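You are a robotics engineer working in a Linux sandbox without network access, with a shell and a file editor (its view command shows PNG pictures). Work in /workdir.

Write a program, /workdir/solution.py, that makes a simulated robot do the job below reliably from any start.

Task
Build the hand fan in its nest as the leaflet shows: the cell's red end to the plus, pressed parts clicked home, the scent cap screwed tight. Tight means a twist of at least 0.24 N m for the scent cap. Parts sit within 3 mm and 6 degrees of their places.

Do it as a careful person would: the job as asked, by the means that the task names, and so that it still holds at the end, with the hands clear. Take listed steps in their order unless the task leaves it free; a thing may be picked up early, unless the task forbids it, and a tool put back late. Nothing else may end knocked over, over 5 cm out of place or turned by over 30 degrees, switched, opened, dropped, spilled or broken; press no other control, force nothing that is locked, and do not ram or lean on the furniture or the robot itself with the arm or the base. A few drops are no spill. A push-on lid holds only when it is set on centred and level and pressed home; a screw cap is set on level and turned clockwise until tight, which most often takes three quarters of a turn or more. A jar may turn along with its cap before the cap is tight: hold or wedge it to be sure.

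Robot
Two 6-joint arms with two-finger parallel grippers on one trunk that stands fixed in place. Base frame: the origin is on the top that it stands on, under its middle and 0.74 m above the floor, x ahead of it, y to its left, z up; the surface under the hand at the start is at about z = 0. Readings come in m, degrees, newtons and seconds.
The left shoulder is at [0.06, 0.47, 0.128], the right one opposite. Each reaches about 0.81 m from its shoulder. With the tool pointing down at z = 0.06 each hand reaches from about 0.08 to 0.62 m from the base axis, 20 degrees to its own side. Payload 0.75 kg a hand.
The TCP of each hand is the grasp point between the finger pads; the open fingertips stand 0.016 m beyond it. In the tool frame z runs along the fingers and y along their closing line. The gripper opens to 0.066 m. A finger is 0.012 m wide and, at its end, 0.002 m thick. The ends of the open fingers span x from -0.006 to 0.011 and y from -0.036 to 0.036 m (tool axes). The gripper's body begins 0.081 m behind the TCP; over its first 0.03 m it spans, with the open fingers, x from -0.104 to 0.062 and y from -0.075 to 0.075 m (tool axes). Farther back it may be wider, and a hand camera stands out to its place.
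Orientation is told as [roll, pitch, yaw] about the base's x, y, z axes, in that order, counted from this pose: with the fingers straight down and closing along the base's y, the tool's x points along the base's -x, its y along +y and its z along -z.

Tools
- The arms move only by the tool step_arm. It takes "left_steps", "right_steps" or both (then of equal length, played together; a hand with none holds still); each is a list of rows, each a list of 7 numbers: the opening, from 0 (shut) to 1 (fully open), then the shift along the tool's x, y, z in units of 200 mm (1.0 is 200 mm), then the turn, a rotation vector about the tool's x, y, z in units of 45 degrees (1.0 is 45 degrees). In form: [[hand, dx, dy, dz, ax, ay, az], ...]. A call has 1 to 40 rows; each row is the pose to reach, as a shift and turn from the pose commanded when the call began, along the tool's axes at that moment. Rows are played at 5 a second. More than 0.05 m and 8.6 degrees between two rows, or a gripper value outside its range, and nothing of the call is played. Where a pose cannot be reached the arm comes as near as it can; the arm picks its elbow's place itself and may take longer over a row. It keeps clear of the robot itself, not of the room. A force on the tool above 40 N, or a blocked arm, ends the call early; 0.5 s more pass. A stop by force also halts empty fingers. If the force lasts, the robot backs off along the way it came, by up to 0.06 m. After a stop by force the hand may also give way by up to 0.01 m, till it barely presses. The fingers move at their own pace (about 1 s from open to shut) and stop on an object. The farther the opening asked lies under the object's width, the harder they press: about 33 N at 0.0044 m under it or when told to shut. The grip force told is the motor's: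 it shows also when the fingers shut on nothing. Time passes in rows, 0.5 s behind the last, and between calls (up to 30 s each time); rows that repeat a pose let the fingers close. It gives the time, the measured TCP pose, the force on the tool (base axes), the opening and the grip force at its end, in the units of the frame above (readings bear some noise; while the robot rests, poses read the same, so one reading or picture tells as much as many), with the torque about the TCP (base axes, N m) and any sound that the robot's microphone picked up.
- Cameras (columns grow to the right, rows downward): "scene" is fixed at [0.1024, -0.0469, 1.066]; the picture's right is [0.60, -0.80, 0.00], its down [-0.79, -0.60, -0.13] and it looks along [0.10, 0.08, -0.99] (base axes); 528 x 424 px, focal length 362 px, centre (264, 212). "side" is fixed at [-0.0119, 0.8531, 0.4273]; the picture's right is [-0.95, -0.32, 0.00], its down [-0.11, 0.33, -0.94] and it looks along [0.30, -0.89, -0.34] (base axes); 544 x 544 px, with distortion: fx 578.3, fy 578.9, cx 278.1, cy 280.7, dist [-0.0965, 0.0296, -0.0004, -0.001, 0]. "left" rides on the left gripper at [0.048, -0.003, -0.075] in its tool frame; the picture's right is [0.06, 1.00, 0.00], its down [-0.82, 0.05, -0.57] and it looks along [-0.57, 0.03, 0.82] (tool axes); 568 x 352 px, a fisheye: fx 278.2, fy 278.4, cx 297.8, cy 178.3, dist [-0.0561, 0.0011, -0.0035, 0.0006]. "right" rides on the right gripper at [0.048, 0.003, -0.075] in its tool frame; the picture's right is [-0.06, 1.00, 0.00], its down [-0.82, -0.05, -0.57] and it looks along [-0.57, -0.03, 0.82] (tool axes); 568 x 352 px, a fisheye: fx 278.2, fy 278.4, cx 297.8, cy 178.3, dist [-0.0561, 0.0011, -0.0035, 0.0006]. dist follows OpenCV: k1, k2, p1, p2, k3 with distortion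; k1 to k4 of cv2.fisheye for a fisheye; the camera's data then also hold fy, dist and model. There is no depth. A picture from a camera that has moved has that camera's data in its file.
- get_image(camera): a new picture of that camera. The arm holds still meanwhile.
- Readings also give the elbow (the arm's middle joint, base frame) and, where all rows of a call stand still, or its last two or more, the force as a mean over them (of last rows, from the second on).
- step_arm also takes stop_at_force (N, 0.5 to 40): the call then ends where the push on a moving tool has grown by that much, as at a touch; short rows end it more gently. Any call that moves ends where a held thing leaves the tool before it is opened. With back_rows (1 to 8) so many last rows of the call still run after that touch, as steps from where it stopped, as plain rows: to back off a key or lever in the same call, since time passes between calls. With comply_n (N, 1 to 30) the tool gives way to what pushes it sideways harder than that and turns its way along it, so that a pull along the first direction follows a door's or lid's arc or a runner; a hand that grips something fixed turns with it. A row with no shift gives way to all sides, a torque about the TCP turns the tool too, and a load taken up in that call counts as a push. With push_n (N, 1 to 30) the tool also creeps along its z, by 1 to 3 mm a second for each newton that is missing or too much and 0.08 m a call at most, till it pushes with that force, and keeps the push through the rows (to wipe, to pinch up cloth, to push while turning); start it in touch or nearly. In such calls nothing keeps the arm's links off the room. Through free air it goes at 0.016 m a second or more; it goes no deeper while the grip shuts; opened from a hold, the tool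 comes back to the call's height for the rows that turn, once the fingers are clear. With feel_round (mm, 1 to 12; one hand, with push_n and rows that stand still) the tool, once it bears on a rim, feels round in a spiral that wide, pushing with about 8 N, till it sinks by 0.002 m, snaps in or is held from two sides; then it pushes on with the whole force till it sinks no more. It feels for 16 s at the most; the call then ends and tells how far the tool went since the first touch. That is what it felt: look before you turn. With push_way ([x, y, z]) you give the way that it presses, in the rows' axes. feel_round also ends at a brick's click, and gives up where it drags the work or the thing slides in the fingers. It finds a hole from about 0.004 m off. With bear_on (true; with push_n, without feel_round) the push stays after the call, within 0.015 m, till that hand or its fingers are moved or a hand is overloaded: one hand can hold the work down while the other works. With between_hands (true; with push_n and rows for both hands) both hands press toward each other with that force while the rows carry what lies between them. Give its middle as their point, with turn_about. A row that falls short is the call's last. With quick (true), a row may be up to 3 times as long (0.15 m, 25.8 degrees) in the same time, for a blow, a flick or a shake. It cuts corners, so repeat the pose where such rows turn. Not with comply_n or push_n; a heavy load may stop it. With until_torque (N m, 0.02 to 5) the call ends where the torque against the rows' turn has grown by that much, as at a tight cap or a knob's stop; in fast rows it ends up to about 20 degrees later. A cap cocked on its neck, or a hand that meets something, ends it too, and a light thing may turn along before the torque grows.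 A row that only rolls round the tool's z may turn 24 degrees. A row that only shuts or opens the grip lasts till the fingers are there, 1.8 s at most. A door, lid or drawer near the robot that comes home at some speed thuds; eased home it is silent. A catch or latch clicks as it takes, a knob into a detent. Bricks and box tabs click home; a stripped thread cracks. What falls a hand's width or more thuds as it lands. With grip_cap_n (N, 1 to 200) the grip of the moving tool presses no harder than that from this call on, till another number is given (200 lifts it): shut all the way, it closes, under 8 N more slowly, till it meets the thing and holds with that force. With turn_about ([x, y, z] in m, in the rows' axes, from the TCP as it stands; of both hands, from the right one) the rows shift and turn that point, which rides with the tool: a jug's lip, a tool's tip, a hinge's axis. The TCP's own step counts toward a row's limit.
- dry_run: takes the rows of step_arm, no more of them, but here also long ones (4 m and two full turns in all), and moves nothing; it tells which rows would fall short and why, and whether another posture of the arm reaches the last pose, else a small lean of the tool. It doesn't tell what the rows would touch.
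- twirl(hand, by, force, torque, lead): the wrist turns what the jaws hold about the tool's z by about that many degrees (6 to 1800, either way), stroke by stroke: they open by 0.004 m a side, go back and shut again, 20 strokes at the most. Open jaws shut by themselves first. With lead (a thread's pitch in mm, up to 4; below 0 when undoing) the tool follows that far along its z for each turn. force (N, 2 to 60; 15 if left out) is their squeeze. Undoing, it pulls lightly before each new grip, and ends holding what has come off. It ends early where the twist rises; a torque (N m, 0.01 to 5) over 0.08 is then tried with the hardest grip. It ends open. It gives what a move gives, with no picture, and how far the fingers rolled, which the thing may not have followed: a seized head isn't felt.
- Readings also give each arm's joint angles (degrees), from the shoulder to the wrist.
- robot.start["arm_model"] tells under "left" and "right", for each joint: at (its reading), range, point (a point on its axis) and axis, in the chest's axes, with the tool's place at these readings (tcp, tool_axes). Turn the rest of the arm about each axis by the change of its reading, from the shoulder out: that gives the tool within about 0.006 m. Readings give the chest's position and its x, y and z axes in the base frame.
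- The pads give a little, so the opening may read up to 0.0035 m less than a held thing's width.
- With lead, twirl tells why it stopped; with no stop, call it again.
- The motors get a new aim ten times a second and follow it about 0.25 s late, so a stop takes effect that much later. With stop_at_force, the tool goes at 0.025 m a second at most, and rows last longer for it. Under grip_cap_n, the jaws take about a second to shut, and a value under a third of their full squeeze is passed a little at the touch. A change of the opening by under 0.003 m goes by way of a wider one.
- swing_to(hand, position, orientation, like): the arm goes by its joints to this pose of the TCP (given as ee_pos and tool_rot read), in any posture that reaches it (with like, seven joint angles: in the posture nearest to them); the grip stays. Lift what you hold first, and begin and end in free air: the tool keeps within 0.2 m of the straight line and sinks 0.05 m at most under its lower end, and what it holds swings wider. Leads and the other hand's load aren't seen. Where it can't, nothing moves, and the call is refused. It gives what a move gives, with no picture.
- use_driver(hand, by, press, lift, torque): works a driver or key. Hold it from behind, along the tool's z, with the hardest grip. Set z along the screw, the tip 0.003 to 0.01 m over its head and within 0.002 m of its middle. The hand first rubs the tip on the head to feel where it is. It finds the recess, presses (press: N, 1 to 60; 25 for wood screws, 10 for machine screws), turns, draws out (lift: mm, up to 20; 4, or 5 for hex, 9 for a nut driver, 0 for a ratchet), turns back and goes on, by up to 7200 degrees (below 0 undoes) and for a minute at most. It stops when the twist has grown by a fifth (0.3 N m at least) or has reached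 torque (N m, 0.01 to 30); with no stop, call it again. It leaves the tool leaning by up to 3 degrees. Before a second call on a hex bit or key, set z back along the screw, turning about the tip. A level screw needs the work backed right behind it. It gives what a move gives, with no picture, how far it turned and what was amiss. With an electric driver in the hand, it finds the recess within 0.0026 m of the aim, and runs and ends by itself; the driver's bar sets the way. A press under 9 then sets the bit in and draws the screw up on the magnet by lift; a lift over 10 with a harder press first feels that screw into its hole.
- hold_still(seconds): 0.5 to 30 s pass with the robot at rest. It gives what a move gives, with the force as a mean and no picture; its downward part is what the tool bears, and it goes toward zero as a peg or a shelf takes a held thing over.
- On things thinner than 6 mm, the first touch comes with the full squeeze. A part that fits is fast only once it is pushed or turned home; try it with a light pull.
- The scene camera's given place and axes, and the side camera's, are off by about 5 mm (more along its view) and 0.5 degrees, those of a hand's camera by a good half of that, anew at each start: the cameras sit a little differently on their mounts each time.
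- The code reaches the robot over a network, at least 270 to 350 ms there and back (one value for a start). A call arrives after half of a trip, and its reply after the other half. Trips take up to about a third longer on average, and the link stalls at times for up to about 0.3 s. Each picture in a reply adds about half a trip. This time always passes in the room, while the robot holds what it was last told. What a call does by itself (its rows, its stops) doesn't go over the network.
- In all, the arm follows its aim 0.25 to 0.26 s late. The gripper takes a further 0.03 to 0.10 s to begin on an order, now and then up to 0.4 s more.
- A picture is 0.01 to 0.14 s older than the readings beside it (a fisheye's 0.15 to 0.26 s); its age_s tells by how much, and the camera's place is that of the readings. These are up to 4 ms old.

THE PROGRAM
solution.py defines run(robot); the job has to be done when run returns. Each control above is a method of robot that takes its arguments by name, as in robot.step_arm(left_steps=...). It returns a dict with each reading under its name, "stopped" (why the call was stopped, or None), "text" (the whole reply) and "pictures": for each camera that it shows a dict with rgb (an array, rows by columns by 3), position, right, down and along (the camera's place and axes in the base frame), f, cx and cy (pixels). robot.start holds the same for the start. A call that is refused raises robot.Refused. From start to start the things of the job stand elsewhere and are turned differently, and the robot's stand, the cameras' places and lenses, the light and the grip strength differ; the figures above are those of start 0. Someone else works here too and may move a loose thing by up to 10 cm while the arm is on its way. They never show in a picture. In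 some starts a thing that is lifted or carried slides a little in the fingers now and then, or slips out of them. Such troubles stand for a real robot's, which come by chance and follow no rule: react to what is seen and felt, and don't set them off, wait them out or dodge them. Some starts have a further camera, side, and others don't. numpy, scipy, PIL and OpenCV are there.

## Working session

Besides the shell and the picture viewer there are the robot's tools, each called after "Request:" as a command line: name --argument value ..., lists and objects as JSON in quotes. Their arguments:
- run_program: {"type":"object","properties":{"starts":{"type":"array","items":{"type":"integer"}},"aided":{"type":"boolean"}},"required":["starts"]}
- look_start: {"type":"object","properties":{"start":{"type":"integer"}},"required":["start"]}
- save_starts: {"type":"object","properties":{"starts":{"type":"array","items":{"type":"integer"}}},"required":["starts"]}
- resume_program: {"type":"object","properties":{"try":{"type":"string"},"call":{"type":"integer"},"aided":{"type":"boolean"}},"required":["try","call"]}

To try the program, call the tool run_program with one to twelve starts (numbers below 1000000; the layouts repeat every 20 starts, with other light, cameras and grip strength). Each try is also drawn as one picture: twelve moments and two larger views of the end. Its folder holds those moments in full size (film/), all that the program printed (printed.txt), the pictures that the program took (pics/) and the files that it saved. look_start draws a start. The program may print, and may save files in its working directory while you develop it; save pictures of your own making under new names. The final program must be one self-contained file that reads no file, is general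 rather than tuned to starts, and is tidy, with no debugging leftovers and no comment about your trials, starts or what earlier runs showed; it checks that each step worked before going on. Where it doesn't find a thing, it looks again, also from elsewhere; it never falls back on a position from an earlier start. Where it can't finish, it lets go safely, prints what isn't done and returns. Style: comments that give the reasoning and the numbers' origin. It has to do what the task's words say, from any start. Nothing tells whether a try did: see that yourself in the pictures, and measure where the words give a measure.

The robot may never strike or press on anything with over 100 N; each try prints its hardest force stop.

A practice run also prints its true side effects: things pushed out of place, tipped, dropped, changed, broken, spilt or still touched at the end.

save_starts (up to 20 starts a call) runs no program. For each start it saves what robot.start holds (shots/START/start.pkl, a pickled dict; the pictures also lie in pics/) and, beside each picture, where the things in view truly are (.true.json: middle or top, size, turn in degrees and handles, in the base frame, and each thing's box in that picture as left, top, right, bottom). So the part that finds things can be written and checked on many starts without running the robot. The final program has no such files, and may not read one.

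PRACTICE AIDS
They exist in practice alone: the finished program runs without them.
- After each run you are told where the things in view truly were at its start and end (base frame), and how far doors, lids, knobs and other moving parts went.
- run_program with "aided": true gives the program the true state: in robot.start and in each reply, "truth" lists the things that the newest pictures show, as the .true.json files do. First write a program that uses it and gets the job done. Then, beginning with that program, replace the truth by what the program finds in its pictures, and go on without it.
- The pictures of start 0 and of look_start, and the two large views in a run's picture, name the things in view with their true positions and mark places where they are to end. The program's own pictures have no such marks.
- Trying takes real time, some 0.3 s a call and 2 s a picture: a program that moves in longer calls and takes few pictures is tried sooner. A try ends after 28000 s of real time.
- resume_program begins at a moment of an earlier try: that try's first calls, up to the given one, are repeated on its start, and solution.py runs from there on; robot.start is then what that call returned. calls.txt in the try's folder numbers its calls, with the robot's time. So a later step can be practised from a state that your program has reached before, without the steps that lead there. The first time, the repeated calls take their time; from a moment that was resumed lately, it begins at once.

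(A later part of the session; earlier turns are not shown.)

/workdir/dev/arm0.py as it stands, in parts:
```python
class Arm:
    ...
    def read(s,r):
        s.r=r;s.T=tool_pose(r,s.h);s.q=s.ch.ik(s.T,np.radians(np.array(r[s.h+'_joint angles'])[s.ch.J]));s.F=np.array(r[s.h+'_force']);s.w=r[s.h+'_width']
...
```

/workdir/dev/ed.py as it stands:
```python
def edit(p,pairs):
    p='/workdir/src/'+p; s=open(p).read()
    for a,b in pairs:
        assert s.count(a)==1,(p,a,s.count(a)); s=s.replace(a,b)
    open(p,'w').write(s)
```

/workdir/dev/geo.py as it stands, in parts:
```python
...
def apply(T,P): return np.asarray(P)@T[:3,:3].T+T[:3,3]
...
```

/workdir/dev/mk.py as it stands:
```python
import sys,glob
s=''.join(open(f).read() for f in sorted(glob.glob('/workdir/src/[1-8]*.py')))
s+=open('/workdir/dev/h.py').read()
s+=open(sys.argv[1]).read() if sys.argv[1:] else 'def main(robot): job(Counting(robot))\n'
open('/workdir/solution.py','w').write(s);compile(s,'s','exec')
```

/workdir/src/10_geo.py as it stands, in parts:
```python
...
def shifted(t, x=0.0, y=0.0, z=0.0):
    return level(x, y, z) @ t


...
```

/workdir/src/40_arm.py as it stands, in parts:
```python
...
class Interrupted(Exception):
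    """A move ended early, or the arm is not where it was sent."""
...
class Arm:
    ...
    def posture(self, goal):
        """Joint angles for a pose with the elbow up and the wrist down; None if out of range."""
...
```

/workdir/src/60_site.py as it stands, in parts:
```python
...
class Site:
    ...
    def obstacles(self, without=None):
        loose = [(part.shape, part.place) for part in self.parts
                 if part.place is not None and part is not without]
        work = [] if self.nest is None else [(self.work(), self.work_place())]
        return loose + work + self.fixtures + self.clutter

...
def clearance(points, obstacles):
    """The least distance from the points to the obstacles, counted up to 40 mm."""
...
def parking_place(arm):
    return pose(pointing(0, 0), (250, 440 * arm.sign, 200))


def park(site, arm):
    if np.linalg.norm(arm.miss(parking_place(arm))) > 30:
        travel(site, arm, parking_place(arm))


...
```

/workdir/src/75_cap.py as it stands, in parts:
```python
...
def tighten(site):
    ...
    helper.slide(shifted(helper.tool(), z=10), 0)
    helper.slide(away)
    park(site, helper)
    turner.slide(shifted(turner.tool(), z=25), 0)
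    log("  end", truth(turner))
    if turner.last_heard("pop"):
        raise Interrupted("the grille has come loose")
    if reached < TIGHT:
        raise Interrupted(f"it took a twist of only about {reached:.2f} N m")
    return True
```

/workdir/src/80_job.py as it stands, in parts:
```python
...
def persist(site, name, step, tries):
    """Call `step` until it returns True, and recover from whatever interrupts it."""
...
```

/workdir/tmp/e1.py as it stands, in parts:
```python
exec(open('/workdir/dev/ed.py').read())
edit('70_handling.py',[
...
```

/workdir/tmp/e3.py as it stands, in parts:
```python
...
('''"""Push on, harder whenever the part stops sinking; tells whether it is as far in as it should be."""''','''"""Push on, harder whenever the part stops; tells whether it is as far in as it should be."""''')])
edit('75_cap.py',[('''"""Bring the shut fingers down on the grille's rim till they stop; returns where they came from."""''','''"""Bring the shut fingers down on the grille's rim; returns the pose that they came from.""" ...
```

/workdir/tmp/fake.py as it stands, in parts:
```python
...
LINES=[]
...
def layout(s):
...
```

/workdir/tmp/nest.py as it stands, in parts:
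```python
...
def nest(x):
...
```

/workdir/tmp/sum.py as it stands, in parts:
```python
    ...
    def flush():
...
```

```bash
cd /workdir; grep -h "^!m" runs/0[45]*/notes.txt | grep -v "tilt [1-9][0-9]" | head -50; grep -h "^!!" runs/05[24]*/notes.txt runs/04[6-9]*/notes.txt runs/050*/notes.txt | cut -c1-170 | head -60
```

```text
!m front shell [347.  40.  27.] -> [337.  26.  35.] tilt 2
!m five-blade impeller [366. 126.   8.] -> [305. 191.   8.] tilt 0
!m speed board [529. 278.  14.] -> [540. 347.  14.] tilt 0
!m five-blade impeller [169.   1.   8.] -> [246. -41.   8.] tilt 0
!m power key [168.   0.   6.] -> [125. -29.   6.] tilt 0
!m speed board [376.  72.  14.] -> [436. 115.  14.] tilt 0
!m hand fan leaflet [560.  47. 133.] -> [562.  48. 133.] tilt 0
!m speed board [100. 146.  14.] -> [ 86. 226.  14.] tilt 0
!m front shell [137. -54.  17.] -> [ 93. -18.  17.] tilt 0
!m hand fan leaflet [560.  47. 133.] -> [565.  50. 133.] tilt 0
!m back grille [ 429. -231.   15.] -> [ 447. -293.   15.] tilt 0
!m motor [ 479. -137.   14.] -> [ 423. -140.   14.] tilt 0
!m five-blade impeller [229. 184.   8.] -> [239. 194.   8.] tilt 0
!m five-blade impeller [262.  61.   8.] -> [328.  46.   8.] tilt 0
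!m motor [348. 208.  14.] -> [398. 174.  14.] tilt 0
!m motor [305.  87.  14.] -> [285.  25.  14.] tilt 0
!m front shell [ 297. -110.   27.] -> [ 128. -307.   17.] tilt 0
!m motor [ 349. -110.   30.] -> [ 180. -301.   21.] tilt 0
!m motor [224. 335.  14.] -> [237. 267.  14.] tilt 0
!! t the work is not as it should be ['grille [ 254 -451   15] y-142 t0', 'nt cap [449 -61  56] y13 t0'] ['grille [ 254 -451   15] y-142 t0', 'nt cap [449 -61  56] y13 t0
!! fitting the back grille it has slid in the fingers ['grille [ 412 -159   65] y29 t0'] ['grille [ 412 -159   65] y29 t0'] None
!! fitting the back grille stopped in row 5 (right hand): the held thing left the tool; the commanded pose is now the measured one ['grille [ 429 -231   15] y28 t0'] ['gr
!! fitting the back grille it is no longer where it was ['grille [ 447 -293   15] y29 t0'] ['grille [ 447 -293   15] y29 t0'] None
!! fitting the back grille it has slid in the fingers ['grille [ 407 -159   61] y9 t0'] ['grille [ 407 -159   61] y9 t0'] None
!! fitting the motor it is no longer where it was ['motor [ 423 -140   14] y-84 t0'] ['motor [ 423 -140   14] y-84 t0'] None
!! fitting the five-blade impeller stopped in row 2 (right hand): the held thing left the tool; the commanded pose is now the measured one ['peller [239 194   8] y140 t0'
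!! fitting the five-blade impeller it is no longer where it was ['peller [328  46   8] y146 t0'] ['peller [328  46   8] y146 t0'] None
!! fitting the scent pad it does not go into its seat ['nt pad [400 -62  82] y-65 t1'] ['nt pad [400 -62  82] y-65 t1'] None
!! fitting the speed wheel it has slid in the fingers [' wheel [ 245 -135   71] y176 t1'] [' wheel [ 245 -135   71] y176 t1'] None
!! fitting the motor it is no longer where it was ['motor [398 174  14] y174 t0'] ['motor [398 174  14] y174 t0'] None
!! fitting the back grille stopped in row 9 (left hand): the held thing left the tool; the commanded pose is now the measured one ['grille [ 332 -152   15] y-16 t0'] ['gr
!! fitting the five-blade impeller stopped in row 4 (left hand): the held thing left the tool; the commanded pose is now the measured one ['peller [313 -52  45] y141 t79'
!! fitting the five-blade impeller stopped in row 8 (left hand): the held thing left the tool; the commanded pose is now the measured one ['peller [260  55   8] y-168 t0'
!! fitting the handle cover it has slid in the fingers [' cover [310 171  65] y-90 t2'] [' cover [310 171  65] y-90 t2'] None
!! tightening the scent cap it took a twist of only about 0.24 N m ['grille [400  40  53] y52 t0', 'nt cap [400  40  70] y-153 t0'] ['grille [400  40  53] y52 t0', 'nt ca
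!! fitting the five-blade impeller it has turned in the fingers ['peller [ 451 -154   59] y143 t1'] ['peller [ 451 -154   59] y143 t1'] None
!! fitting the back grille stopped in row 1 (right hand): the held thing left the tool; the commanded pose is now the measured one ['grille [ 234 -268   15] y-107 t0'] ['
!! tightening the scent cap it took a twist of only about 0.22 N m ['grille [449 -60  53] y-127 t0', 'nt cap [449 -60  70] y48 t0'] ['grille [449 -60  53] y-127 t0', 'nt 
!! tightening the scent cap it took a twist of only about 0.20 N m ['grille [400 -11  53] y-153 t0', 'nt cap [400 -11  70] y-28 t0'] ['grille [400 -11  53] y-153 t0', 'nt
!! fitting the speed board it is no longer where it was [' board [ 86 226  14] y-116 t0'] [' board [ 86 226  14] y-116 t0'] None
!! tightening the scent cap it took a twist of only about 0.23 N m ['grille [401  39  53] y-71 t0', 'nt cap [401  39  70] y-171 t0'] ['grille [401  39  53] y-71 t0', 'nt 
!! fitting the five-blade impeller stopped in row 14 (left hand): the held thing left the tool; the commanded pose is now the measured one ['peller [ 159 -134   15] y2 t2
!! fitting the five-blade impeller it is not to be seen ['peller [ 159 -134   15] y2 t22'] ['peller [ 159 -134   15] y2 t22'] None
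!! fitting the five-blade impeller it is not to be seen ['peller [ 159 -134   15] y2 t22'] ['peller [ 159 -134   15] y2 t22'] None
!! fitting the five-blade impeller it is not to be seen ['peller [ 159 -134   15] y2 t22'] ['peller [ 159 -134   15] y2 t22'] None
!! fitting the five-blade impeller it is not to be seen ['peller [ 159 -134   15] y2 t22'] ['peller [ 159 -134   15] y2 t22'] None
!! fitting the five-blade impeller it is not to be seen ['peller [ 159 -134   15] y2 t22'] ['peller [ 159 -134   15] y2 t22'] None
!! fitting the five-blade impeller it is not to be seen ['peller [ 159 -134   15] y2 t22'] ['peller [ 159 -134   15] y2 t22'] None
!! fitting the five-blade impeller it is not to be seen ['peller [ 159 -134   15] y2 t22'] ['peller [ 159 -134   15] y2 t22'] None
!! fitting the five-blade impeller it is not to be seen ['peller [ 159 -134   15] y2 t22'] ['peller [ 159 -134   15] y2 t22'] None
!! fitting the five-blade impeller it is not to be seen ['peller [ 159 -134   15] y2 t22'] ['peller [ 159 -134   15] y2 t22'] None
!! fitting the five-blade impeller it is not to be seen ['peller [ 159 -134   15] y2 t22'] ['peller [ 159 -134   15] y2 t22'] None
!! fitting the five-blade impeller it is not to be seen ['peller [ 159 -134   15] y2 t22'] ['peller [ 159 -134   15] y2 t22'] None
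!! fitting the short cell stopped in row 8 (right hand): the held thing left the tool; the commanded pose is now the measured one ['t cell [ 240 -133    9] y77 t39'] ['t 
```

```bash
cd /workdir; cat > tmp/e5.py <<'EOF'
exec(open('/workdir/dev/ed.py').read())
edit('75_cap.py',[('''        raise Interrupted(f"it took a twist of only about {reached:.2f} N m")
''','''        raise Interrupted(f"it took a twist of only about {reached:.2f} N m")
    print(f"The scent cap has taken a twist of {reached:.2f} N m.")
''')])
EOF
python3 tmp/e5.py; cat > tmp/monte.py <<'EOF'
import sys; ARGS=sys.argv[1:]; sys.argv=sys.argv[:1]; __name__='x'
exec(open('/workdir/tmp/fake.py').read())
def seek(site,part): site.in_doubt=False; [park(site,a) for a in site.arms]
def print_(*a,**k): sys.stdout.write(' '.join(map(str,a))+'\n'); sys.stdout.flush()
def print(*a,**k): pass
def perturbed(seed):
    rng=np.random.default_rng(seed); site=layout(seed%20)
    for p in site.parts:
        for _ in range(30):
            a=rng.uniform(0,6.28); d=rng.uniform(50,100); pl=shifted(p.place,d*np.cos(a),d*np.sin(a)); c=apply(pl,p.middle)
            if clearance(apply(pl,p.points),site.obstacles(without=p))>12 and clearance(apply(pl,p.points),site.fixtures[-2:])>35 and 110<np.hypot(*c[:2])<680 and c[0]>50:
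                p.place=pl; break
    return site
for seed in (range(int(ARGS[0]),int(ARGS[1])) if ARGS else ()):
    SITE=site=perturbed(seed); LINES.clear(); t=time.time(); res=[]
    for part in site.parts:
        c=apply(part.place,part.middle)[:2].round()
        if not persist(site,part.name,partial(advance,part=part),6):
            res.append(('FAIL',part.name,c,site.nest[:2,3])); part.fitted,part.place=True,None; site.upset=False
            for a in site.arms: a.load=None; a.q=a.posture(parking_place(a))
    print_(seed,res,sorted({(l[1],str(l[2])) for l in LINES if l[0]=='!!'}),[round(getattr(a,'least',99)) for a in site.arms],'%.0fs'%(time.time()-t))
EOF
nohup python3 tmp/monte.py 0 60 > tmp/monte_a.txt 2>&1 &
cd /workdir; python3 dev/mk.py; sleep 90; cat tmp/monte_a.txt
```

```text
0 [] [] [40, 40] 7s
1 [] [] [24, 36] 13s
2 [] [] [22, 40] 24s
3 [] [] [25, 40] 10s
4 [] [] [40, 40] 10s
5 [] [] [40, 31] 16s
```

Request:
run_program --starts '[132,133,134,135,136,137,138,139,140,141,142,143]' --aided false

```text
start 132: the program ran to its end; ended at 1006 s after 747 calls; force stops 0; side effects: none; picture: runs/058_start132/film.png
truly, at the start (base frame, m): front shell middle [0.268, 0.056, 0.017], turned -49.0 degrees; power key middle [0.323, -0.169, 0.006], turned -84.0 degrees; speed board middle [0.136, 0.215, 0.014], turned 147.0 degrees; scent pad middle [0.2, -0.14, 0.005], turned -158.0 degrees; motor middle [0.228, 0.197, 0.014], turned 114.0 degrees; five-blade impeller middle [0.372, 0.246, 0.008], turned -68.0 degrees; short cell middle [0.28, -0.129, 0.009], turned -81.0 degrees; handle cover middle [0.324, -0.248, 0.01], turned 87.0 degrees; speed wheel middle [0.245, -0.273, 0.006], turned 176.0 degrees; back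 grille middle [0.351, -0.332, 0.015], turned -102.0 degrees; scent cap middle [0.23, -0.324, 0.007], turned 164.0 degrees; short cell rest middle [0.27, -0.175, 0.004], turned 0.0 degrees; hand fan leaflet middle [0.544, -0.046, 0.133], turned -90.0 degrees; three-blade propeller middle [0.334, -0.469, 0.01], turned -70.0 degrees; speed knob middle [0.23, -0.5, 0.007], turned -90.0 degrees
truly, at the end (base frame, m): front shell middle [0.297, -0.06, 0.027], turned -90.0 degrees; power key middle [0.293, -0.06, 0.028], turned -124.0 degrees; speed board middle [0.293, -0.06, 0.049], turned -89.0 degrees; scent pad middle [0.349, -0.059, 0.068], turned 173.0 degrees; motor middle [0.349, -0.06, 0.03], turned 113.0 degrees; five-blade impeller middle [0.349, -0.059, 0.042], turned -94.0 degrees; short cell middle [0.243, -0.06, 0.037], turned -89.0 degrees; handle cover middle [0.26, -0.06, 0.045], turned -89.0 degrees; speed wheel middle [0.293, -0.06, 0.061], turned -163.0 degrees; back grille middle [0.349, -0.06, 0.053], turned -91.0 degrees; scent cap middle [0.349, -0.06, 0.07], turned 158.0 degrees; speed knob middle [0.23, -0.5, 0.007], turned -90.0 degrees; three-blade propeller middle [0.334, -0.469, 0.01], turned -70.0 degrees; battery lid middle [0.225, -0.585, 0.009], turned -88.0 degrees; back guard middle [0.365, -0.645, 0.022], turned -90.0 degrees; long cell middle [0.245, -0.695, 0.013], turned -90.0 degrees
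The scent cap has taken a twist of 0.35 N m.
The fan is built.

start 133: the program ran to its end; ended at 1441 s after 908 calls; force stops 0; side effects: none; picture: runs/058_start133/film.png
truly, at the start (base frame, m): front shell middle [0.34, 0.445, 0.017], turned -99.0 degrees; power key middle [0.433, -0.028, 0.006], turned -40.0 degrees; speed board middle [0.344, 0.295, 0.014], turned 111.0 degrees; scent pad middle [0.211, -0.083, 0.005], turned -122.0 degrees; motor middle [0.191, 0.221, 0.014], turned 98.0 degrees; five-blade impeller middle [0.421, 0.15, 0.008], turned 124.0 degrees; short cell middle [0.248, 0.016, 0.009], turned -131.0 degrees; handle cover middle [0.461, -0.115, 0.01], turned -111.0 degrees; speed wheel middle [0.272, -0.12, 0.006], turned -18.0 degrees; back grille middle [0.285, -0.311, 0.015], turned 42.0 degrees; scent cap middle [0.398, -0.266, 0.007], turned -73.0 degrees; short cell rest middle [0.37, -0.075, 0.004], turned 0.0 degrees; hand fan leaflet middle [0.639, 0.04, 0.133], turned -90.0 degrees; three-blade propeller middle [0.434, -0.369, 0.01], turned -70.0 degrees; speed knob middle [0.33, -0.4, 0.007], turned -90.0 degrees
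truly, at the end (base frame, m): front shell middle [0.397, 0.041, 0.027], turned -90.0 degrees; power key middle [0.2, 0.004, 0.008], turned -12.0 degrees; speed board middle [0.344, 0.295, 0.014], turned 111.0 degrees; scent pad middle [0.211, -0.083, 0.005], turned -122.0 degrees; motor middle [0.449, 0.041, 0.03], turned 98.0 degrees; five-blade impeller middle [0.45, 0.041, 0.042], turned 121.0 degrees; short cell middle [0.248, 0.016, 0.009], turned -131.0 degrees; handle cover middle [0.461, -0.115, 0.01], turned -111.0 degrees; speed wheel middle [0.272, -0.12, 0.006], turned -18.0 degrees; back grille middle [0.285, -0.311, 0.015], turned 42.0 degrees; scent cap middle [0.398, -0.266, 0.007], turned -73.0 degrees; battery lid middle [0.325, -0.485, 0.009], turned -88.0 degrees; speed knob middle [0.33, -0.4, 0.007], turned -90.0 degrees; long cell middle [0.305, -0.595, 0.013], turned -90.0 degrees; long cell rest middle [0.325, -0.595, 0.004], turned -90.0 degrees; three-blade propeller middle [0.434, -0.369, 0.01], turned -70.0 degrees
fitting the power key: the fingers did not close on it
fitting the power key: the fingers did not close on it
fitting the power key: the fingers did not close on it
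fitting the power key: it is no longer where it was
fitting the power key: it is no longer where it was
fitting the power key: it is no longer where it was
fitting the power key: it is no longer where it was
fitting the power key: neither hand can reach it
fitting the power key: it is no longer where it was
fitting the power key: neither hand can reach it
fitting the power key: neither hand can reach it
Not done: fitting the power key, fitting the speed board, fitting the short cell, fitting the handle cover, fitting the speed wheel, fitting the back grille, fitting the scent pad, fitting the scent cap, tightening the scent cap

start 134: the program ran to its end; ended at 1138 s after 847 calls; force stops 0; side effects: none; picture: runs/058_start134/film.png
truly, at the start (base frame, m): front shell middle [0.444, 0.392, 0.017], turned 103.0 degrees; power key middle [0.266, -0.028, 0.006], turned 39.0 degrees; speed board middle [0.189, 0.206, 0.014], turned 161.0 degrees; scent pad middle [0.249, -0.148, 0.005], turned -61.0 degrees; motor middle [0.294, 0.113, 0.014], turned 84.0 degrees; five-blade impeller middle [0.306, 0.233, 0.008], turned -8.0 degrees; short cell middle [0.232, -0.238, 0.009], turned 54.0 degrees; handle cover middle [0.441, -0.217, 0.01], turned 151.0 degrees; speed wheel middle [0.352, -0.156, 0.006], turned -177.0 degrees; back grille middle [0.184, -0.064, 0.015], turned 57.0 degrees; scent cap middle [0.177, -0.149, 0.007], turned 19.0 degrees; short cell rest middle [0.32, -0.075, 0.004], turned 0.0 degrees; hand fan leaflet middle [0.583, 0.077, 0.133], turned -90.0 degrees; three-blade propeller middle [0.384, -0.369, 0.01], turned -70.0 degrees; speed knob middle [0.28, -0.4, 0.007], turned -90.0 degrees
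truly, at the end (base frame, m): front shell middle [0.347, 0.04, 0.027], turned -90.0 degrees; power key middle [0.343, 0.04, 0.028], turned 123.0 degrees; speed board middle [0.344, 0.04, 0.049], turned -91.0 degrees; scent pad middle [0.4, 0.04, 0.068], turned -70.0 degrees; motor middle [0.4, 0.039, 0.03], turned 44.0 degrees; five-blade impeller middle [0.399, 0.039, 0.042], turned -22.0 degrees; short cell middle [0.294, 0.04, 0.038], turned -90.0 degrees; handle cover middle [0.311, 0.04, 0.045], turned -90.0 degrees; speed wheel middle [0.344, 0.04, 0.061], turned -139.0 degrees; back grille middle [0.4, 0.039, 0.053], turned 114.0 degrees; scent cap middle [0.4, 0.039, 0.07], turned 25.0 degrees; battery lid middle [0.275, -0.485, 0.009], turned -88.0 degrees; speed knob middle [0.28, -0.4, 0.007], turned -90.0 degrees; long cell middle [0.255, -0.595, 0.013], turned -90.0 degrees; three-blade propeller middle [0.384, -0.369, 0.01], turned -70.0 degrees; long cell middle [0.295, -0.595, 0.013], turned -90.0 degrees
The scent cap has taken a twist of 0.31 N m.
The fan is built.

start 135: the program ran to its end; ended at 1159 s after 830 calls; force stops 0; side effects: hf key on the floor; picture: runs/058_start135/film.png
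truly, at the start (base frame, m): front shell middle [0.32, 0.095, 0.017], turned -36.0 degrees; power key middle [0.27, 0.212, 0.006], turned -85.0 degrees; speed board middle [0.334, 0.229, 0.014], turned 168.0 degrees; scent pad middle [0.349, -0.328, 0.005], turned 137.0 degrees; motor middle [0.111, -0.044, 0.014], turned -64.0 degrees; five-blade impeller middle [0.108, 0.143, 0.008], turned 25.0 degrees; short cell middle [0.182, -0.169, 0.009], turned 162.0 degrees; handle cover middle [0.2, -0.324, 0.01], turned 127.0 degrees; speed wheel middle [0.409, -0.25, 0.006], turned -21.0 degrees; back grille middle [0.369, -0.168, 0.015], turned -145.0 degrees; scent cap middle [0.326, -0.269, 0.007], turned -151.0 degrees; short cell rest middle [0.27, -0.175, 0.004], turned 0.0 degrees; hand fan leaflet middle [0.542, -0.041, 0.133], turned -91.0 degrees; three-blade propeller middle [0.334, -0.469, 0.01], turned -70.0 degrees; speed knob middle [0.23, -0.5, 0.007], turned -90.0 degrees; battery lid middle [0.225, -0.585, 0.009], turned -88.0 degrees
truly, at the end (base frame, m): front shell middle [0.269, 0.529, 0.017], turned 0.0 degrees; power key middle [0.074, 1.415, -0.733], turned -59.0 degrees; speed board middle [0.334, 0.229, 0.014], turned 168.0 degrees; scent pad middle [0.349, -0.328, 0.005], turned 137.0 degrees; motor middle [0.269, 0.581, 0.02], turned 66.0 degrees; five-blade impeller middle [0.27, 0.581, 0.032], turned 36.0 degrees; short cell middle [0.182, -0.169, 0.009], turned 162.0 degrees; handle cover middle [0.2, -0.324, 0.01], turned 127.0 degrees; speed wheel middle [0.409, -0.25, 0.006], turned -21.0 degrees; back grille middle [0.369, -0.168, 0.015], turned -145.0 degrees; scent cap middle [0.326, -0.269, 0.007], turned -151.0 degrees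; speed knob middle [0.23, -0.5, 0.007], turned -90.0 degrees; three-blade propeller middle [0.334, -0.469, 0.01], turned -70.0 degrees; battery lid middle [0.225, -0.585, 0.009], turned -88.0 degrees; back guard middle [0.365, -0.645, 0.022], turned -90.0 degrees; long cell middle [0.245, -0.695, 0.013], turned -90.0 degrees
fitting the power key: the work is not as it should be
fitting the power key: neither hand can reach it
fitting the power key: neither hand can reach it
fitting the power key: neither hand can reach it
fitting the power key: neither hand can reach it
fitting the power key: neither hand can reach it
fitting the power key: neither hand can reach it
fitting the power key: neither hand can reach it
fitting the power key: neither hand can reach it
fitting the power key: neither hand can reach it
fitting the power key: neither hand can reach it
fitting the power key: neither hand can reach it
Not done: fitting the power key, fitting the speed board, fitting the short cell, fitting the handle cover, fitting the speed wheel, fitting the back grille, fitting the scent pad, fitting the scent cap, tightening the scent cap

start 136: the program ran to its end; ended at 1234 s after 940 calls; force stops 0; side effects: none; picture: runs/058_start136/film.png
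truly, at the start (base frame, m): front shell middle [0.331, 0.041, 0.017], turned -21.0 degrees; power key middle [0.304, -0.23, 0.006], turned 112.0 degrees; speed board middle [0.454, 0.165, 0.014], turned 165.0 degrees; scent pad middle [0.467, -0.311, 0.005], turned -22.0 degrees; motor middle [0.459, 0.048, 0.014], turned -146.0 degrees; five-blade impeller middle [0.494, 0.251, 0.008], turned -115.0 degrees; short cell middle [0.268, -0.347, 0.009], turned 22.0 degrees; handle cover middle [0.465, -0.22, 0.01], turned 1.0 degrees; speed wheel middle [0.345, -0.326, 0.006], turned 114.0 degrees; back grille middle [0.476, -0.393, 0.015], turned 178.0 degrees; scent cap middle [0.21, -0.143, 0.007], turned -158.0 degrees; short cell rest middle [0.37, -0.225, 0.004], turned 0.0 degrees; hand fan leaflet middle [0.633, -0.099, 0.133], turned -89.0 degrees; speed knob middle [0.33, -0.55, 0.007], turned -90.0 degrees; three-blade propeller middle [0.434, -0.519, 0.01], turned -70.0 degrees
truly, at the end (base frame, m): front shell middle [0.397, -0.11, 0.027], turned -90.0 degrees; power key middle [0.393, -0.11, 0.028], turned 73.0 degrees; speed board middle [0.393, -0.11, 0.049], turned -89.0 degrees; scent pad middle [0.449, -0.11, 0.068], turned -147.0 degrees; motor middle [0.449, -0.11, 0.03], turned 175.0 degrees; five-blade impeller middle [0.449, -0.109, 0.042], turned -166.0 degrees; short cell middle [0.343, -0.11, 0.037], turned -90.0 degrees; handle cover middle [0.36, -0.11, 0.045], turned -90.0 degrees; speed wheel middle [0.393, -0.11, 0.061], turned 135.0 degrees; back grille middle [0.449, -0.11, 0.053], turned 14.0 degrees; scent cap middle [0.449, -0.11, 0.07], turned 39.0 degrees; speed knob middle [0.33, -0.55, 0.007], turned -90.0 degrees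; three-blade propeller middle [0.434, -0.519, 0.01], turned -70.0 degrees; battery lid middle [0.325, -0.635, 0.009], turned -88.0 degrees; short cell rest middle [0.37, -0.225, 0.004], turned 0.0 degrees; long cell middle [0.305, -0.745, 0.013], turned -90.0 degrees
The scent cap has taken a twist of 0.30 N m.
The fan is built.

start 137: the program ran to its end; ended at 1150 s after 847 calls; force stops 0; side effects: none; picture: runs/058_start137/film.png
truly, at the start (base frame, m): front shell middle [0.308, 0.052, 0.017], turned -93.0 degrees; power key middle [0.261, 0.153, 0.006], turned -51.0 degrees; speed board middle [0.178, 0.093, 0.014], turned -43.0 degrees; scent pad middle [0.263, -0.377, 0.005], turned 125.0 degrees; motor middle [0.46, 0.173, 0.014], turned 29.0 degrees; five-blade impeller middle [0.318, 0.227, 0.008], turned 97.0 degrees; short cell middle [0.299, -0.246, 0.009], turned -123.0 degrees; handle cover middle [0.417, -0.156, 0.01], turned -79.0 degrees; speed wheel middle [0.199, -0.083, 0.006], turned 9.0 degrees; back grille middle [0.088, -0.189, 0.015], turned 7.0 degrees; scent cap middle [0.221, -0.249, 0.007], turned -30.0 degrees; three-blade propeller middle [0.384, -0.469, 0.01], turned -70.0 degrees; short cell rest middle [0.32, -0.175, 0.004], turned 0.0 degrees; speed knob middle [0.28, -0.5, 0.007], turned -90.0 degrees; hand fan leaflet middle [0.589, -0.06, 0.133], turned -90.0 degrees; battery lid middle [0.275, -0.585, 0.009], turned -88.0 degrees
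truly, at the end (base frame, m): front shell middle [0.347, -0.06, 0.027], turned -90.0 degrees; power key middle [0.343, -0.06, 0.028], turned -110.0 degrees; speed board middle [0.343, -0.06, 0.049], turned -89.0 degrees; scent pad middle [0.399, -0.06, 0.068], turned 13.0 degrees; motor middle [0.399, -0.06, 0.03], turned -74.0 degrees; five-blade impeller middle [0.398, -0.06, 0.042], turned -90.0 degrees; short cell middle [0.293, -0.06, 0.037], turned -90.0 degrees; handle cover middle [0.31, -0.06, 0.045], turned -90.0 degrees; speed wheel middle [0.343, -0.06, 0.061], turned 8.0 degrees; back grille middle [0.399, -0.06, 0.053], turned -71.0 degrees; scent cap middle [0.399, -0.06, 0.07], turned -17.0 degrees; speed knob middle [0.28, -0.5, 0.007], turned -90.0 degrees; three-blade propeller middle [0.384, -0.469, 0.01], turned -70.0 degrees; battery lid middle [0.275, -0.585, 0.009], turned -88.0 degrees; long cell middle [0.255, -0.695, 0.013], turned -90.0 degrees; long cell middle [0.295, -0.695, 0.013], turned -90.0 degrees
The scent cap has taken a twist of 0.31 N m.
The fan is built.

start 138: the program ran to its end; ended at 955 s after 736 calls; force stops 0; side effects: none; picture: runs/058_start138/film.png
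truly, at the start (base frame, m): front shell middle [0.293, -0.006, 0.017], turned -85.0 degrees; power key middle [0.409, -0.055, 0.006], turned -76.0 degrees; speed board middle [0.376, 0.072, 0.014], turned 107.0 degrees; scent pad middle [0.11, -0.331, 0.005], turned -26.0 degrees; motor middle [0.305, 0.087, 0.014], turned 91.0 degrees; five-blade impeller middle [0.136, 0.013, 0.008], turned -81.0 degrees; short cell middle [0.137, -0.122, 0.009], turned 90.0 degrees; handle cover middle [0.437, -0.408, 0.01], turned 89.0 degrees; speed wheel middle [0.181, -0.218, 0.006], turned -94.0 degrees; back grille middle [0.319, -0.366, 0.015], turned -6.0 degrees; scent cap middle [0.209, -0.447, 0.007], turned 70.0 degrees; hand fan leaflet middle [0.536, -0.143, 0.133], turned -91.0 degrees; short cell rest middle [0.27, -0.225, 0.004], turned 0.0 degrees; three-blade propeller middle [0.334, -0.519, 0.01], turned -70.0 degrees; speed knob middle [0.23, -0.55, 0.007], turned -90.0 degrees
truly, at the end (base frame, m): front shell middle [0.297, -0.11, 0.027], turned -89.0 degrees; speed board middle [0.294, -0.11, 0.049], turned -89.0 degrees; scent pad middle [0.35, -0.109, 0.068], turned -70.0 degrees; motor middle [0.35, -0.109, 0.03], turned 71.0 degrees; five-blade impeller middle [0.349, -0.109, 0.042], turned -114.0 degrees; short cell middle [0.244, -0.11, 0.037], turned -89.0 degrees; handle cover middle [0.261, -0.11, 0.045], turned -89.0 degrees; speed wheel middle [0.294, -0.11, 0.061], turned -116.0 degrees; back grille middle [0.35, -0.109, 0.053], turned 9.0 degrees; scent cap middle [0.35, -0.109, 0.07], turned 111.0 degrees; three-blade propeller middle [0.334, -0.519, 0.01], turned -70.0 degrees; speed knob middle [0.23, -0.55, 0.007], turned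 -90.0 degrees; battery lid middle [0.225, -0.635, 0.009], turned -88.0 degrees; short cell rest middle [0.27, -0.225, 0.004], turned 0.0 degrees; back guard middle [0.365, -0.695, 0.022], turned -90.0 degrees; long cell middle [0.245, -0.745, 0.013], turned -90.0 degrees
The scent cap has taken a twist of 0.31 N m.
The fan is built.

start 139: the program ran to its end; ended at 1250 s after 920 calls; force stops 0; side effects: none; picture: runs/058_start139/film.png
truly, at the start (base frame, m): front shell middle [0.227, 0.171, 0.017], turned -60.0 degrees; power key middle [0.384, 0.361, 0.006], turned -100.0 degrees; speed board middle [0.245, 0.371, 0.014], turned -100.0 degrees; scent pad middle [0.218, -0.011, 0.005], turned 130.0 degrees; motor middle [0.08, 0.186, 0.014], turned 94.0 degrees; five-blade impeller middle [0.486, 0.358, 0.008], turned 88.0 degrees; short cell middle [0.146, -0.258, 0.009], turned -47.0 degrees; handle cover middle [0.37, -0.022, 0.01], turned -61.0 degrees; speed wheel middle [0.213, -0.138, 0.006], turned 82.0 degrees; back grille middle [0.123, 0.014, 0.015], turned 157.0 degrees; scent cap middle [0.123, -0.134, 0.007], turned -2.0 degrees; short cell rest middle [0.27, -0.025, 0.004], turned 0.0 degrees; hand fan leaflet middle [0.542, 0.091, 0.133], turned -90.0 degrees; three-blade propeller middle [0.334, -0.319, 0.01], turned -70.0 degrees; speed knob middle [0.23, -0.35, 0.007], turned -90.0 degrees; battery lid middle [0.225, -0.435, 0.009], turned -88.0 degrees
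truly, at the end (base frame, m): front shell middle [0.297, 0.09, 0.027], turned -90.0 degrees; power key middle [0.294, 0.09, 0.028], turned -80.0 degrees; speed board middle [0.294, 0.091, 0.049], turned -91.0 degrees; scent pad middle [0.35, 0.09, 0.068], turned 80.0 degrees; motor middle [0.35, 0.09, 0.03], turned 114.0 degrees; five-blade impeller middle [0.35, 0.09, 0.042], turned 110.0 degrees; short cell middle [0.244, 0.09, 0.038], turned -90.0 degrees; handle cover middle [0.261, 0.09, 0.045], turned -90.0 degrees; speed wheel middle [0.294, 0.091, 0.061], turned -138.0 degrees; back grille middle [0.35, 0.09, 0.053], turned 108.0 degrees; scent cap middle [0.35, 0.09, 0.07], turned 1.0 degrees; battery lid middle [0.225, -0.435, 0.009], turned -88.0 degrees; long cell middle [0.245, -0.545, 0.013], turned -90.0 degrees; speed knob middle [0.23, -0.35, 0.007], turned -90.0 degrees; long cell middle [0.205, -0.545, 0.013], turned -90.0 degrees; long cell rest middle [0.225, -0.545, 0.004], turned -90.0 degrees
fitting the back grille: it is no longer where it was
The scent cap has taken a twist of 0.34 N m.
The fan is built.

start 140: the program ran to its end; ended at 1379 s after 1045 calls; force stops 0; side effects: none; picture: runs/058_start140/film.png
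truly, at the start (base frame, m): front shell middle [0.235, 0.301, 0.017], turned -147.0 degrees; power key middle [0.28, -0.138, 0.006], turned 158.0 degrees; speed board middle [0.262, 0.021, 0.014], turned 163.0 degrees; scent pad middle [0.358, -0.074, 0.005], turned -142.0 degrees; motor middle [0.423, 0.172, 0.014], turned -49.0 degrees; five-blade impeller middle [0.371, 0.265, 0.008], turned 64.0 degrees; short cell middle [0.322, 0.146, 0.009], turned -118.0 degrees; handle cover middle [0.468, -0.125, 0.01], turned -81.0 degrees; speed wheel middle [0.232, -0.316, 0.006], turned -128.0 degrees; back grille middle [0.474, -0.227, 0.015], turned -76.0 degrees; scent cap middle [0.316, -0.191, 0.007], turned 106.0 degrees; short cell rest middle [0.37, -0.125, 0.004], turned 0.0 degrees; hand fan leaflet middle [0.639, -0.01, 0.133], turned -90.0 degrees; three-blade propeller middle [0.434, -0.419, 0.01], turned -70.0 degrees; speed knob middle [0.33, -0.45, 0.007], turned -90.0 degrees
truly, at the end (base frame, m): front shell middle [0.397, -0.01, 0.027], turned -90.0 degrees; power key middle [0.393, -0.01, 0.028], turned 99.0 degrees; speed board middle [0.393, -0.01, 0.049], turned -90.0 degrees; scent pad middle [0.449, -0.01, 0.068], turned 143.0 degrees; motor middle [0.449, -0.01, 0.03], turned -70.0 degrees; five-blade impeller middle [0.449, -0.01, 0.042], turned -62.0 degrees; short cell middle [0.343, -0.01, 0.037], turned -90.0 degrees; handle cover middle [0.36, -0.01, 0.045], turned -90.0 degrees; speed wheel middle [0.393, -0.01, 0.061], turned -29.0 degrees; back grille middle [0.449, -0.01, 0.053], turned -31.0 degrees; scent cap middle [0.449, -0.01, 0.07], turned 73.0 degrees; speed knob middle [0.33, -0.45, 0.007], turned -90.0 degrees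; battery lid middle [0.325, -0.535, 0.009], turned -88.0 degrees; three-blade propeller middle [0.434, -0.419, 0.01], turned -70.0 degrees; long cell middle [0.305, -0.645, 0.013], turned -90.0 degrees; long cell middle [0.345, -0.645, 0.013], turned -90.0 degrees
fitting the front shell: it is not home
fitting the five-blade impeller: a pose is out of reach
The scent cap has taken a twist of 0.28 N m.
The fan is built.

start 141: the program ran to its end; ended at 1179 s after 898 calls; force stops 0; side effects: none; picture: runs/058_start141/film.png
truly, at the start (base frame, m): front shell middle [0.172, 0.059, 0.017], turned 35.0 degrees; power key middle [0.331, 0.295, 0.006], turned 113.0 degrees; speed board middle [0.556, 0.313, 0.014], turned 162.0 degrees; scent pad middle [0.387, -0.026, 0.005], turned 76.0 degrees; motor middle [0.177, 0.337, 0.014], turned -144.0 degrees; five-blade impeller middle [0.361, 0.217, 0.008], turned -165.0 degrees; short cell middle [0.38, 0.146, 0.009], turned 80.0 degrees; handle cover middle [0.399, -0.168, 0.01], turned 155.0 degrees; speed wheel middle [0.286, -0.292, 0.006], turned 178.0 degrees; back grille middle [0.511, -0.237, 0.015], turned 172.0 degrees; scent cap middle [0.231, -0.169, 0.007], turned 1.0 degrees; short cell rest middle [0.32, -0.075, 0.004], turned 0.0 degrees; hand fan leaflet middle [0.56, 0.047, 0.133], turned -92.0 degrees; three-blade propeller middle [0.384, -0.369, 0.01], turned -70.0 degrees; speed knob middle [0.28, -0.4, 0.007], turned -90.0 degrees
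truly, at the end (base frame, m): front shell middle [0.347, 0.04, 0.027], turned -90.0 degrees; power key middle [0.343, 0.04, 0.028], turned 124.0 degrees; speed board middle [0.343, 0.04, 0.049], turned -90.0 degrees; motor middle [0.4, 0.04, 0.03], turned -84.0 degrees; five-blade impeller middle [0.4, 0.04, 0.042], turned 122.0 degrees; short cell middle [0.294, 0.04, 0.038], turned -90.0 degrees; handle cover middle [0.311, 0.04, 0.045], turned -90.0 degrees; speed wheel middle [0.343, 0.04, 0.061], turned -160.0 degrees; back grille middle [0.4, 0.04, 0.053], turned 172.0 degrees; scent cap middle [0.4, 0.04, 0.07], turned 25.0 degrees; battery lid middle [0.275, -0.485, 0.009], turned -88.0 degrees; speed knob middle [0.28, -0.4, 0.007], turned -90.0 degrees; long cell middle [0.255, -0.595, 0.013], turned -90.0 degrees; three-blade propeller middle [0.384, -0.369, 0.01], turned -70.0 degrees; long cell middle [0.295, -0.595, 0.013], turned -90.0 degrees; long cell rest middle [0.275, -0.595, 0.004], turned -90.0 degrees
The scent cap has taken a twist of 0.32 N m.
The fan is built.

start 142: the program ran to its end; ended at 1391 s after 1002 calls; force stops 0; side effects: none; picture: runs/058_start142/film.png
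truly, at the start (base frame, m): front shell middle [0.226, 0.117, 0.017], turned 86.0 degrees; power key middle [0.419, 0.239, 0.006], turned 18.0 degrees; speed board middle [0.551, 0.346, 0.014], turned 132.0 degrees; scent pad middle [0.255, -0.17, 0.005], turned 171.0 degrees; motor middle [0.349, 0.354, 0.014], turned 16.0 degrees; five-blade impeller middle [0.277, 0.242, 0.008], turned -115.0 degrees; short cell middle [0.206, -0.127, 0.009], turned -132.0 degrees; handle cover middle [0.266, -0.226, 0.01], turned -78.0 degrees; speed wheel middle [0.358, -0.031, 0.006], turned 10.0 degrees; back grille middle [0.389, -0.215, 0.015], turned 23.0 degrees; scent cap middle [0.453, -0.067, 0.007], turned 175.0 degrees; short cell rest middle [0.277, -0.077, 0.004], turned -13.0 degrees; hand fan leaflet middle [0.589, 0.043, 0.133], turned -89.0 degrees; three-blade propeller middle [0.384, -0.369, 0.01], turned -70.0 degrees; speed knob middle [0.28, -0.4, 0.007], turned -90.0 degrees
truly, at the end (base frame, m): front shell middle [0.348, 0.04, 0.027], turned -90.0 degrees; power key middle [0.344, 0.04, 0.028], turned 56.0 degrees; speed board middle [0.344, 0.04, 0.049], turned -90.0 degrees; scent pad middle [0.401, 0.04, 0.068], turned 170.0 degrees; motor middle [0.401, 0.04, 0.03], turned -85.0 degrees; five-blade impeller middle [0.4, 0.04, 0.042], turned -126.0 degrees; handle cover middle [0.312, 0.04, 0.045], turned -90.0 degrees; speed wheel middle [0.344, 0.04, 0.061], turned -49.0 degrees; back grille middle [0.401, 0.04, 0.053], turned 27.0 degrees; scent cap middle [0.401, 0.04, 0.07], turned -171.0 degrees; battery lid middle [0.275, -0.485, 0.009], turned -88.0 degrees; speed knob middle [0.28, -0.4, 0.007], turned -90.0 degrees; three-blade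 propeller middle [0.384, -0.369, 0.01], turned -70.0 degrees; long cell middle [0.255, -0.595, 0.013], turned -90.0 degrees; long cell middle [0.295, -0.595, 0.013], turned -90.0 degrees; long cell rest middle [0.275, -0.595, 0.004], turned -90.0 degrees
fitting the handle cover: it is no longer where it was
The scent cap has taken a twist of 0.28 N m.
The fan is built.

start 143: the program ran to its end; ended at 1377 s after 1035 calls; force stops 0; side effects: none; picture: runs/058_start143/film.png
truly, at the start (base frame, m): front shell middle [0.368, 0.062, 0.017], turned 99.0 degrees; power key middle [0.414, 0.271, 0.006], turned -163.0 degrees; speed board middle [0.529, 0.278, 0.014], turned 168.0 degrees; scent pad middle [0.346, -0.342, 0.005], turned -172.0 degrees; motor middle [0.219, 0.115, 0.014], turned -177.0 degrees; five-blade impeller middle [0.341, 0.178, 0.008], turned 79.0 degrees; short cell middle [0.254, -0.354, 0.009], turned -84.0 degrees; handle cover middle [0.237, -0.18, 0.01], turned 44.0 degrees; speed wheel middle [0.34, -0.288, 0.006], turned -92.0 degrees; back grille middle [0.508, -0.332, 0.015], turned 32.0 degrees; scent cap middle [0.462, -0.146, 0.007], turned 56.0 degrees; short cell rest middle [0.37, -0.175, 0.004], turned 0.0 degrees; three-blade propeller middle [0.434, -0.469, 0.01], turned -70.0 degrees; speed knob middle [0.33, -0.5, 0.007], turned -90.0 degrees; hand fan leaflet middle [0.634, -0.049, 0.133], turned -91.0 degrees; battery lid middle [0.325, -0.585, 0.009], turned -88.0 degrees
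truly, at the end (base frame, m): front shell middle [0.397, -0.06, 0.027], turned -90.0 degrees; power key middle [0.393, -0.06, 0.028], turned 101.0 degrees; speed board middle [0.393, -0.061, 0.049], turned -90.0 degrees; scent pad middle [0.449, -0.06, 0.068], turned -156.0 degrees; motor middle [0.449, -0.06, 0.03], turned 163.0 degrees; five-blade impeller middle [0.45, -0.061, 0.042], turned 50.0 degrees; short cell middle [0.343, -0.06, 0.037], turned -90.0 degrees; handle cover middle [0.36, -0.06, 0.045], turned -90.0 degrees; speed wheel middle [0.393, -0.061, 0.061], turned -10.0 degrees; back grille middle [0.449, -0.06, 0.053], turned 26.0 degrees; scent cap middle [0.449, -0.06, 0.07], turned 59.0 degrees; speed knob middle [0.33, -0.5, 0.007], turned -90.0 degrees; battery lid middle [0.325, -0.585, 0.009], turned -88.0 degrees; three-blade propeller middle [0.434, -0.469, 0.01], turned -70.0 degrees; long cell middle [0.305, -0.695, 0.013], turned -90.0 degrees; long cell middle [0.345, -0.695, 0.013], turned -90.0 degrees
fitting the scent cap: the hand does not get to the cap
The scent cap has taken a twist of 0.31 N m.
The fan is built.
```

```bash
cd /workdir; cat tmp/monte_a.txt | grep -v "\[\] \[\]"; wc -l tmp/monte_a.txt; awk '/## five-blade/{f=1} f' runs/058_start135/notes.txt | cut -c1-190 | head -70
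```

```text
47 [('FAIL', 'short cell', array([ 616., -245.]), array([400.,  40.]))] [('short cell', 'neither hand can reach it')] [40, 23] 28s
60 tmp/monte_a.txt
## five-blade impeller left False lean 0 [200.  90.   0.]
  v39 l five-blade impeller sup 0.94 n 161 [ 2.46  0.44  2.35 -0.15 -0.05 -0.18]
  v40 l five-blade impeller sup 0.90 n 152 [ 0.23 -0.07 -0.16  0.19  0.03 -0.09]
  miss [-0.27 -0.04  0.38] width 22.599999999999998 22.5
  v41 l five-blade impeller held sup 0.89 n 104 [-0.15 -0.32 -0.22  0.22 -0.05 -0.07]
  down 2.5497594921853572
  plan 0.5238259092637805 2.4776387370455e-07
## five-blade impeller right True lean 10 [347.81 -62.92  39.5 ]
  v42 r five-blade impeller sup 0.94 n 161 [-0.16 -2.63  3.32  0.12 -0.08 72.02]
  v43 r five-blade impeller sup 0.92 n 149 [-0.36  0.12  0.07  0.08  0.14 -0.04]
  miss [-1.32 -0.57  2.3 ] width 22.5 22.6
  v44 r five-blade impeller held sup 0.83 n 101 [ 0.11  0.02 -0.23  0.06  0.22  0.43]
  v45 r five-blade impeller held sup 0.90 n 100 [ 0.1  -0.15 -0.25 -0.27 -0.04 -0.11]
  v46 r five-blade impeller held sup 0.91 n 99 [ 0.01 -0.01  0.05 -0.13  0.02 -0.01]
  v47 r work sup 0.44 n 319 [-0.9  -1.19  0.67 -0.37 -0.06 -0.03]
  peck (0, 0) [ 0.26 -0.27 12.32]
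    F 0 [ 0.3  -0.04 12.41] [ 5.3  8.1 -1.1] []
    F 2 [-0.81 -0.57  8.95] [ 0.6 -0.3  5.3] []
    F 2 [-1.44 -0.13  7.7 ] [-3.1 -4.7  6.7] []
    F 2 [-1.63  0.19  3.28] [0.5 3.1 2.8] []
  v48 r work sup 0.61 n 316 [-0.47 -1.52  0.31 -0.41 -0.11 -0.15]
  v49 r seated sup 0.95 n 159 [-1.13  0.11  2.46  0.1   0.06 19.88]
   [259] step_arm None ['heard: snap']
  push [ 0.21 -0.15  1.29] [-0.8 -0.6  4.3] ['snap']
== checkpoint done2 call 260
  plan 3.78550803804453 2.310510153381972
## power key left True lean 10 [291.82 -61.96  25.5 ]
  v50 l power key sup 0.95 n 87 [ 2.22 -1.8   1.08 -0.18 -0.2  -0.02]
  v51 l power key sup 0.95 n 91 [ 0.42 -0.27 -0.81 -0.16 -0.44  0.18]
  miss [-2.14  0.81 -0.61] width 13.5 24.0
  v52 l power key held sup 0.83 n 52 [ 0.64 -0.77  0.36 -0.15 -0.28 -0.  ]
  v53 l power key held sup 0.83 n 48 [-0.08  0.28  0.44 -0.42 -0.3  -0.  ]
  v54 l power key held sup 0.57 n 47 [ 0.1  -0.08 -0.29 -0.15 -0.09 -0.  ]
  v55 l work sup 0.80 n 521 [ 0.13 -0.19  1.14 -0.12 -0.07 -0.2 ]
  plus 1.2794962 0.6879463
  peck (0, 0) [ 0.51  0.4  10.  ]
    F 0 [ 0.86  0.91 10.22] [-4.4 11.7 -0.2] []
    F 2 [0.12 0.89 5.79] [-5.9 12.5 -1.3] []
    F 2 [ 0.35 -0.16  3.9 ] [  4.9 -11.3   0.9] []
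    press 2 [0.02 0.   1.59] [-1.6  3.6  3. ] []
    press 2 [ 0.33 -0.34  1.19] [1.  1.1 4.6] []
    press 4 [ 0.26 -0.32  1.1 ] [ 3.8 -6.7  1.6] []
  v56 l work sup 0.14 n 509 [ 2.65 -3.91  0.82  0.    0.08  0.04]
      ~ 308 None [-0.69 -0.34 -3.92] [ 0.  -1.3 -5.3] [ 0.    0.07 -0.04  0.11 -0.24 -0.08]
!! fitting the power key the work is not as it should be   None
   found power key (array([291.94, -61.93]), -1)
      mark speed board [-0.28 -0.4   0.22 -0.36]
      speed board merit 0.55 [334.61 226.94] [0.74 0.22]
      mark speed board [ 0.21 -0.26 -0.07 -0.44]
   found speed board (array([333.35, 226.38]), -103)
      mark short cell [1.62 0.01]
      short cell merit 0.67 [ 176.21 -169.95] [0.95 1.  ]
      mark short cell [1.63 0.02]
   found short cell (array([ 175.61, -169.7 ]), -109)
      mark handle cover [-0.64  0.57]
      handle cover merit 0.90 [ 192.5 -325. ] [0.89 0.92]
      mark handle cover [ 1.23 -0.64]
   found handle cover (array([ 191.77, -323.98]), -144)
      speed wheel merit 0.62 [ 400.08 -255.05] [0.94 0.87]
   found speed wheel (array([ 401.63, -254.57]), 0)
      back grille merit 0.62 [ 362.5 -172.5] [0.89 0.87]
   found back grille (array([ 363.19, -172.46]), -1)
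      scent pad merit 0.74 [ 340.48 -329.03] [0.91 0.96]
   found scent pad (array([ 341.08, -329.54]), 0)
      scent cap merit 0.91 [ 317.5 -272.5] [1. 1.]
   found scent cap (array([ 318.29, -270.97]), 0)
  closer [291.93 -61.92  29.08] sup 0.77 [327.08 -91.97  19.64] tilt 74 
  plan inf 2.310510153381972
      ~ 312 0 [ 0.7  -0.69 -1.4 ] [-0.5  0.1 -4.4] [ 0.    0.07 -0.04  0.11 -0.24 -0.08]
!! fitting the power key neither hand can reach it   None
```

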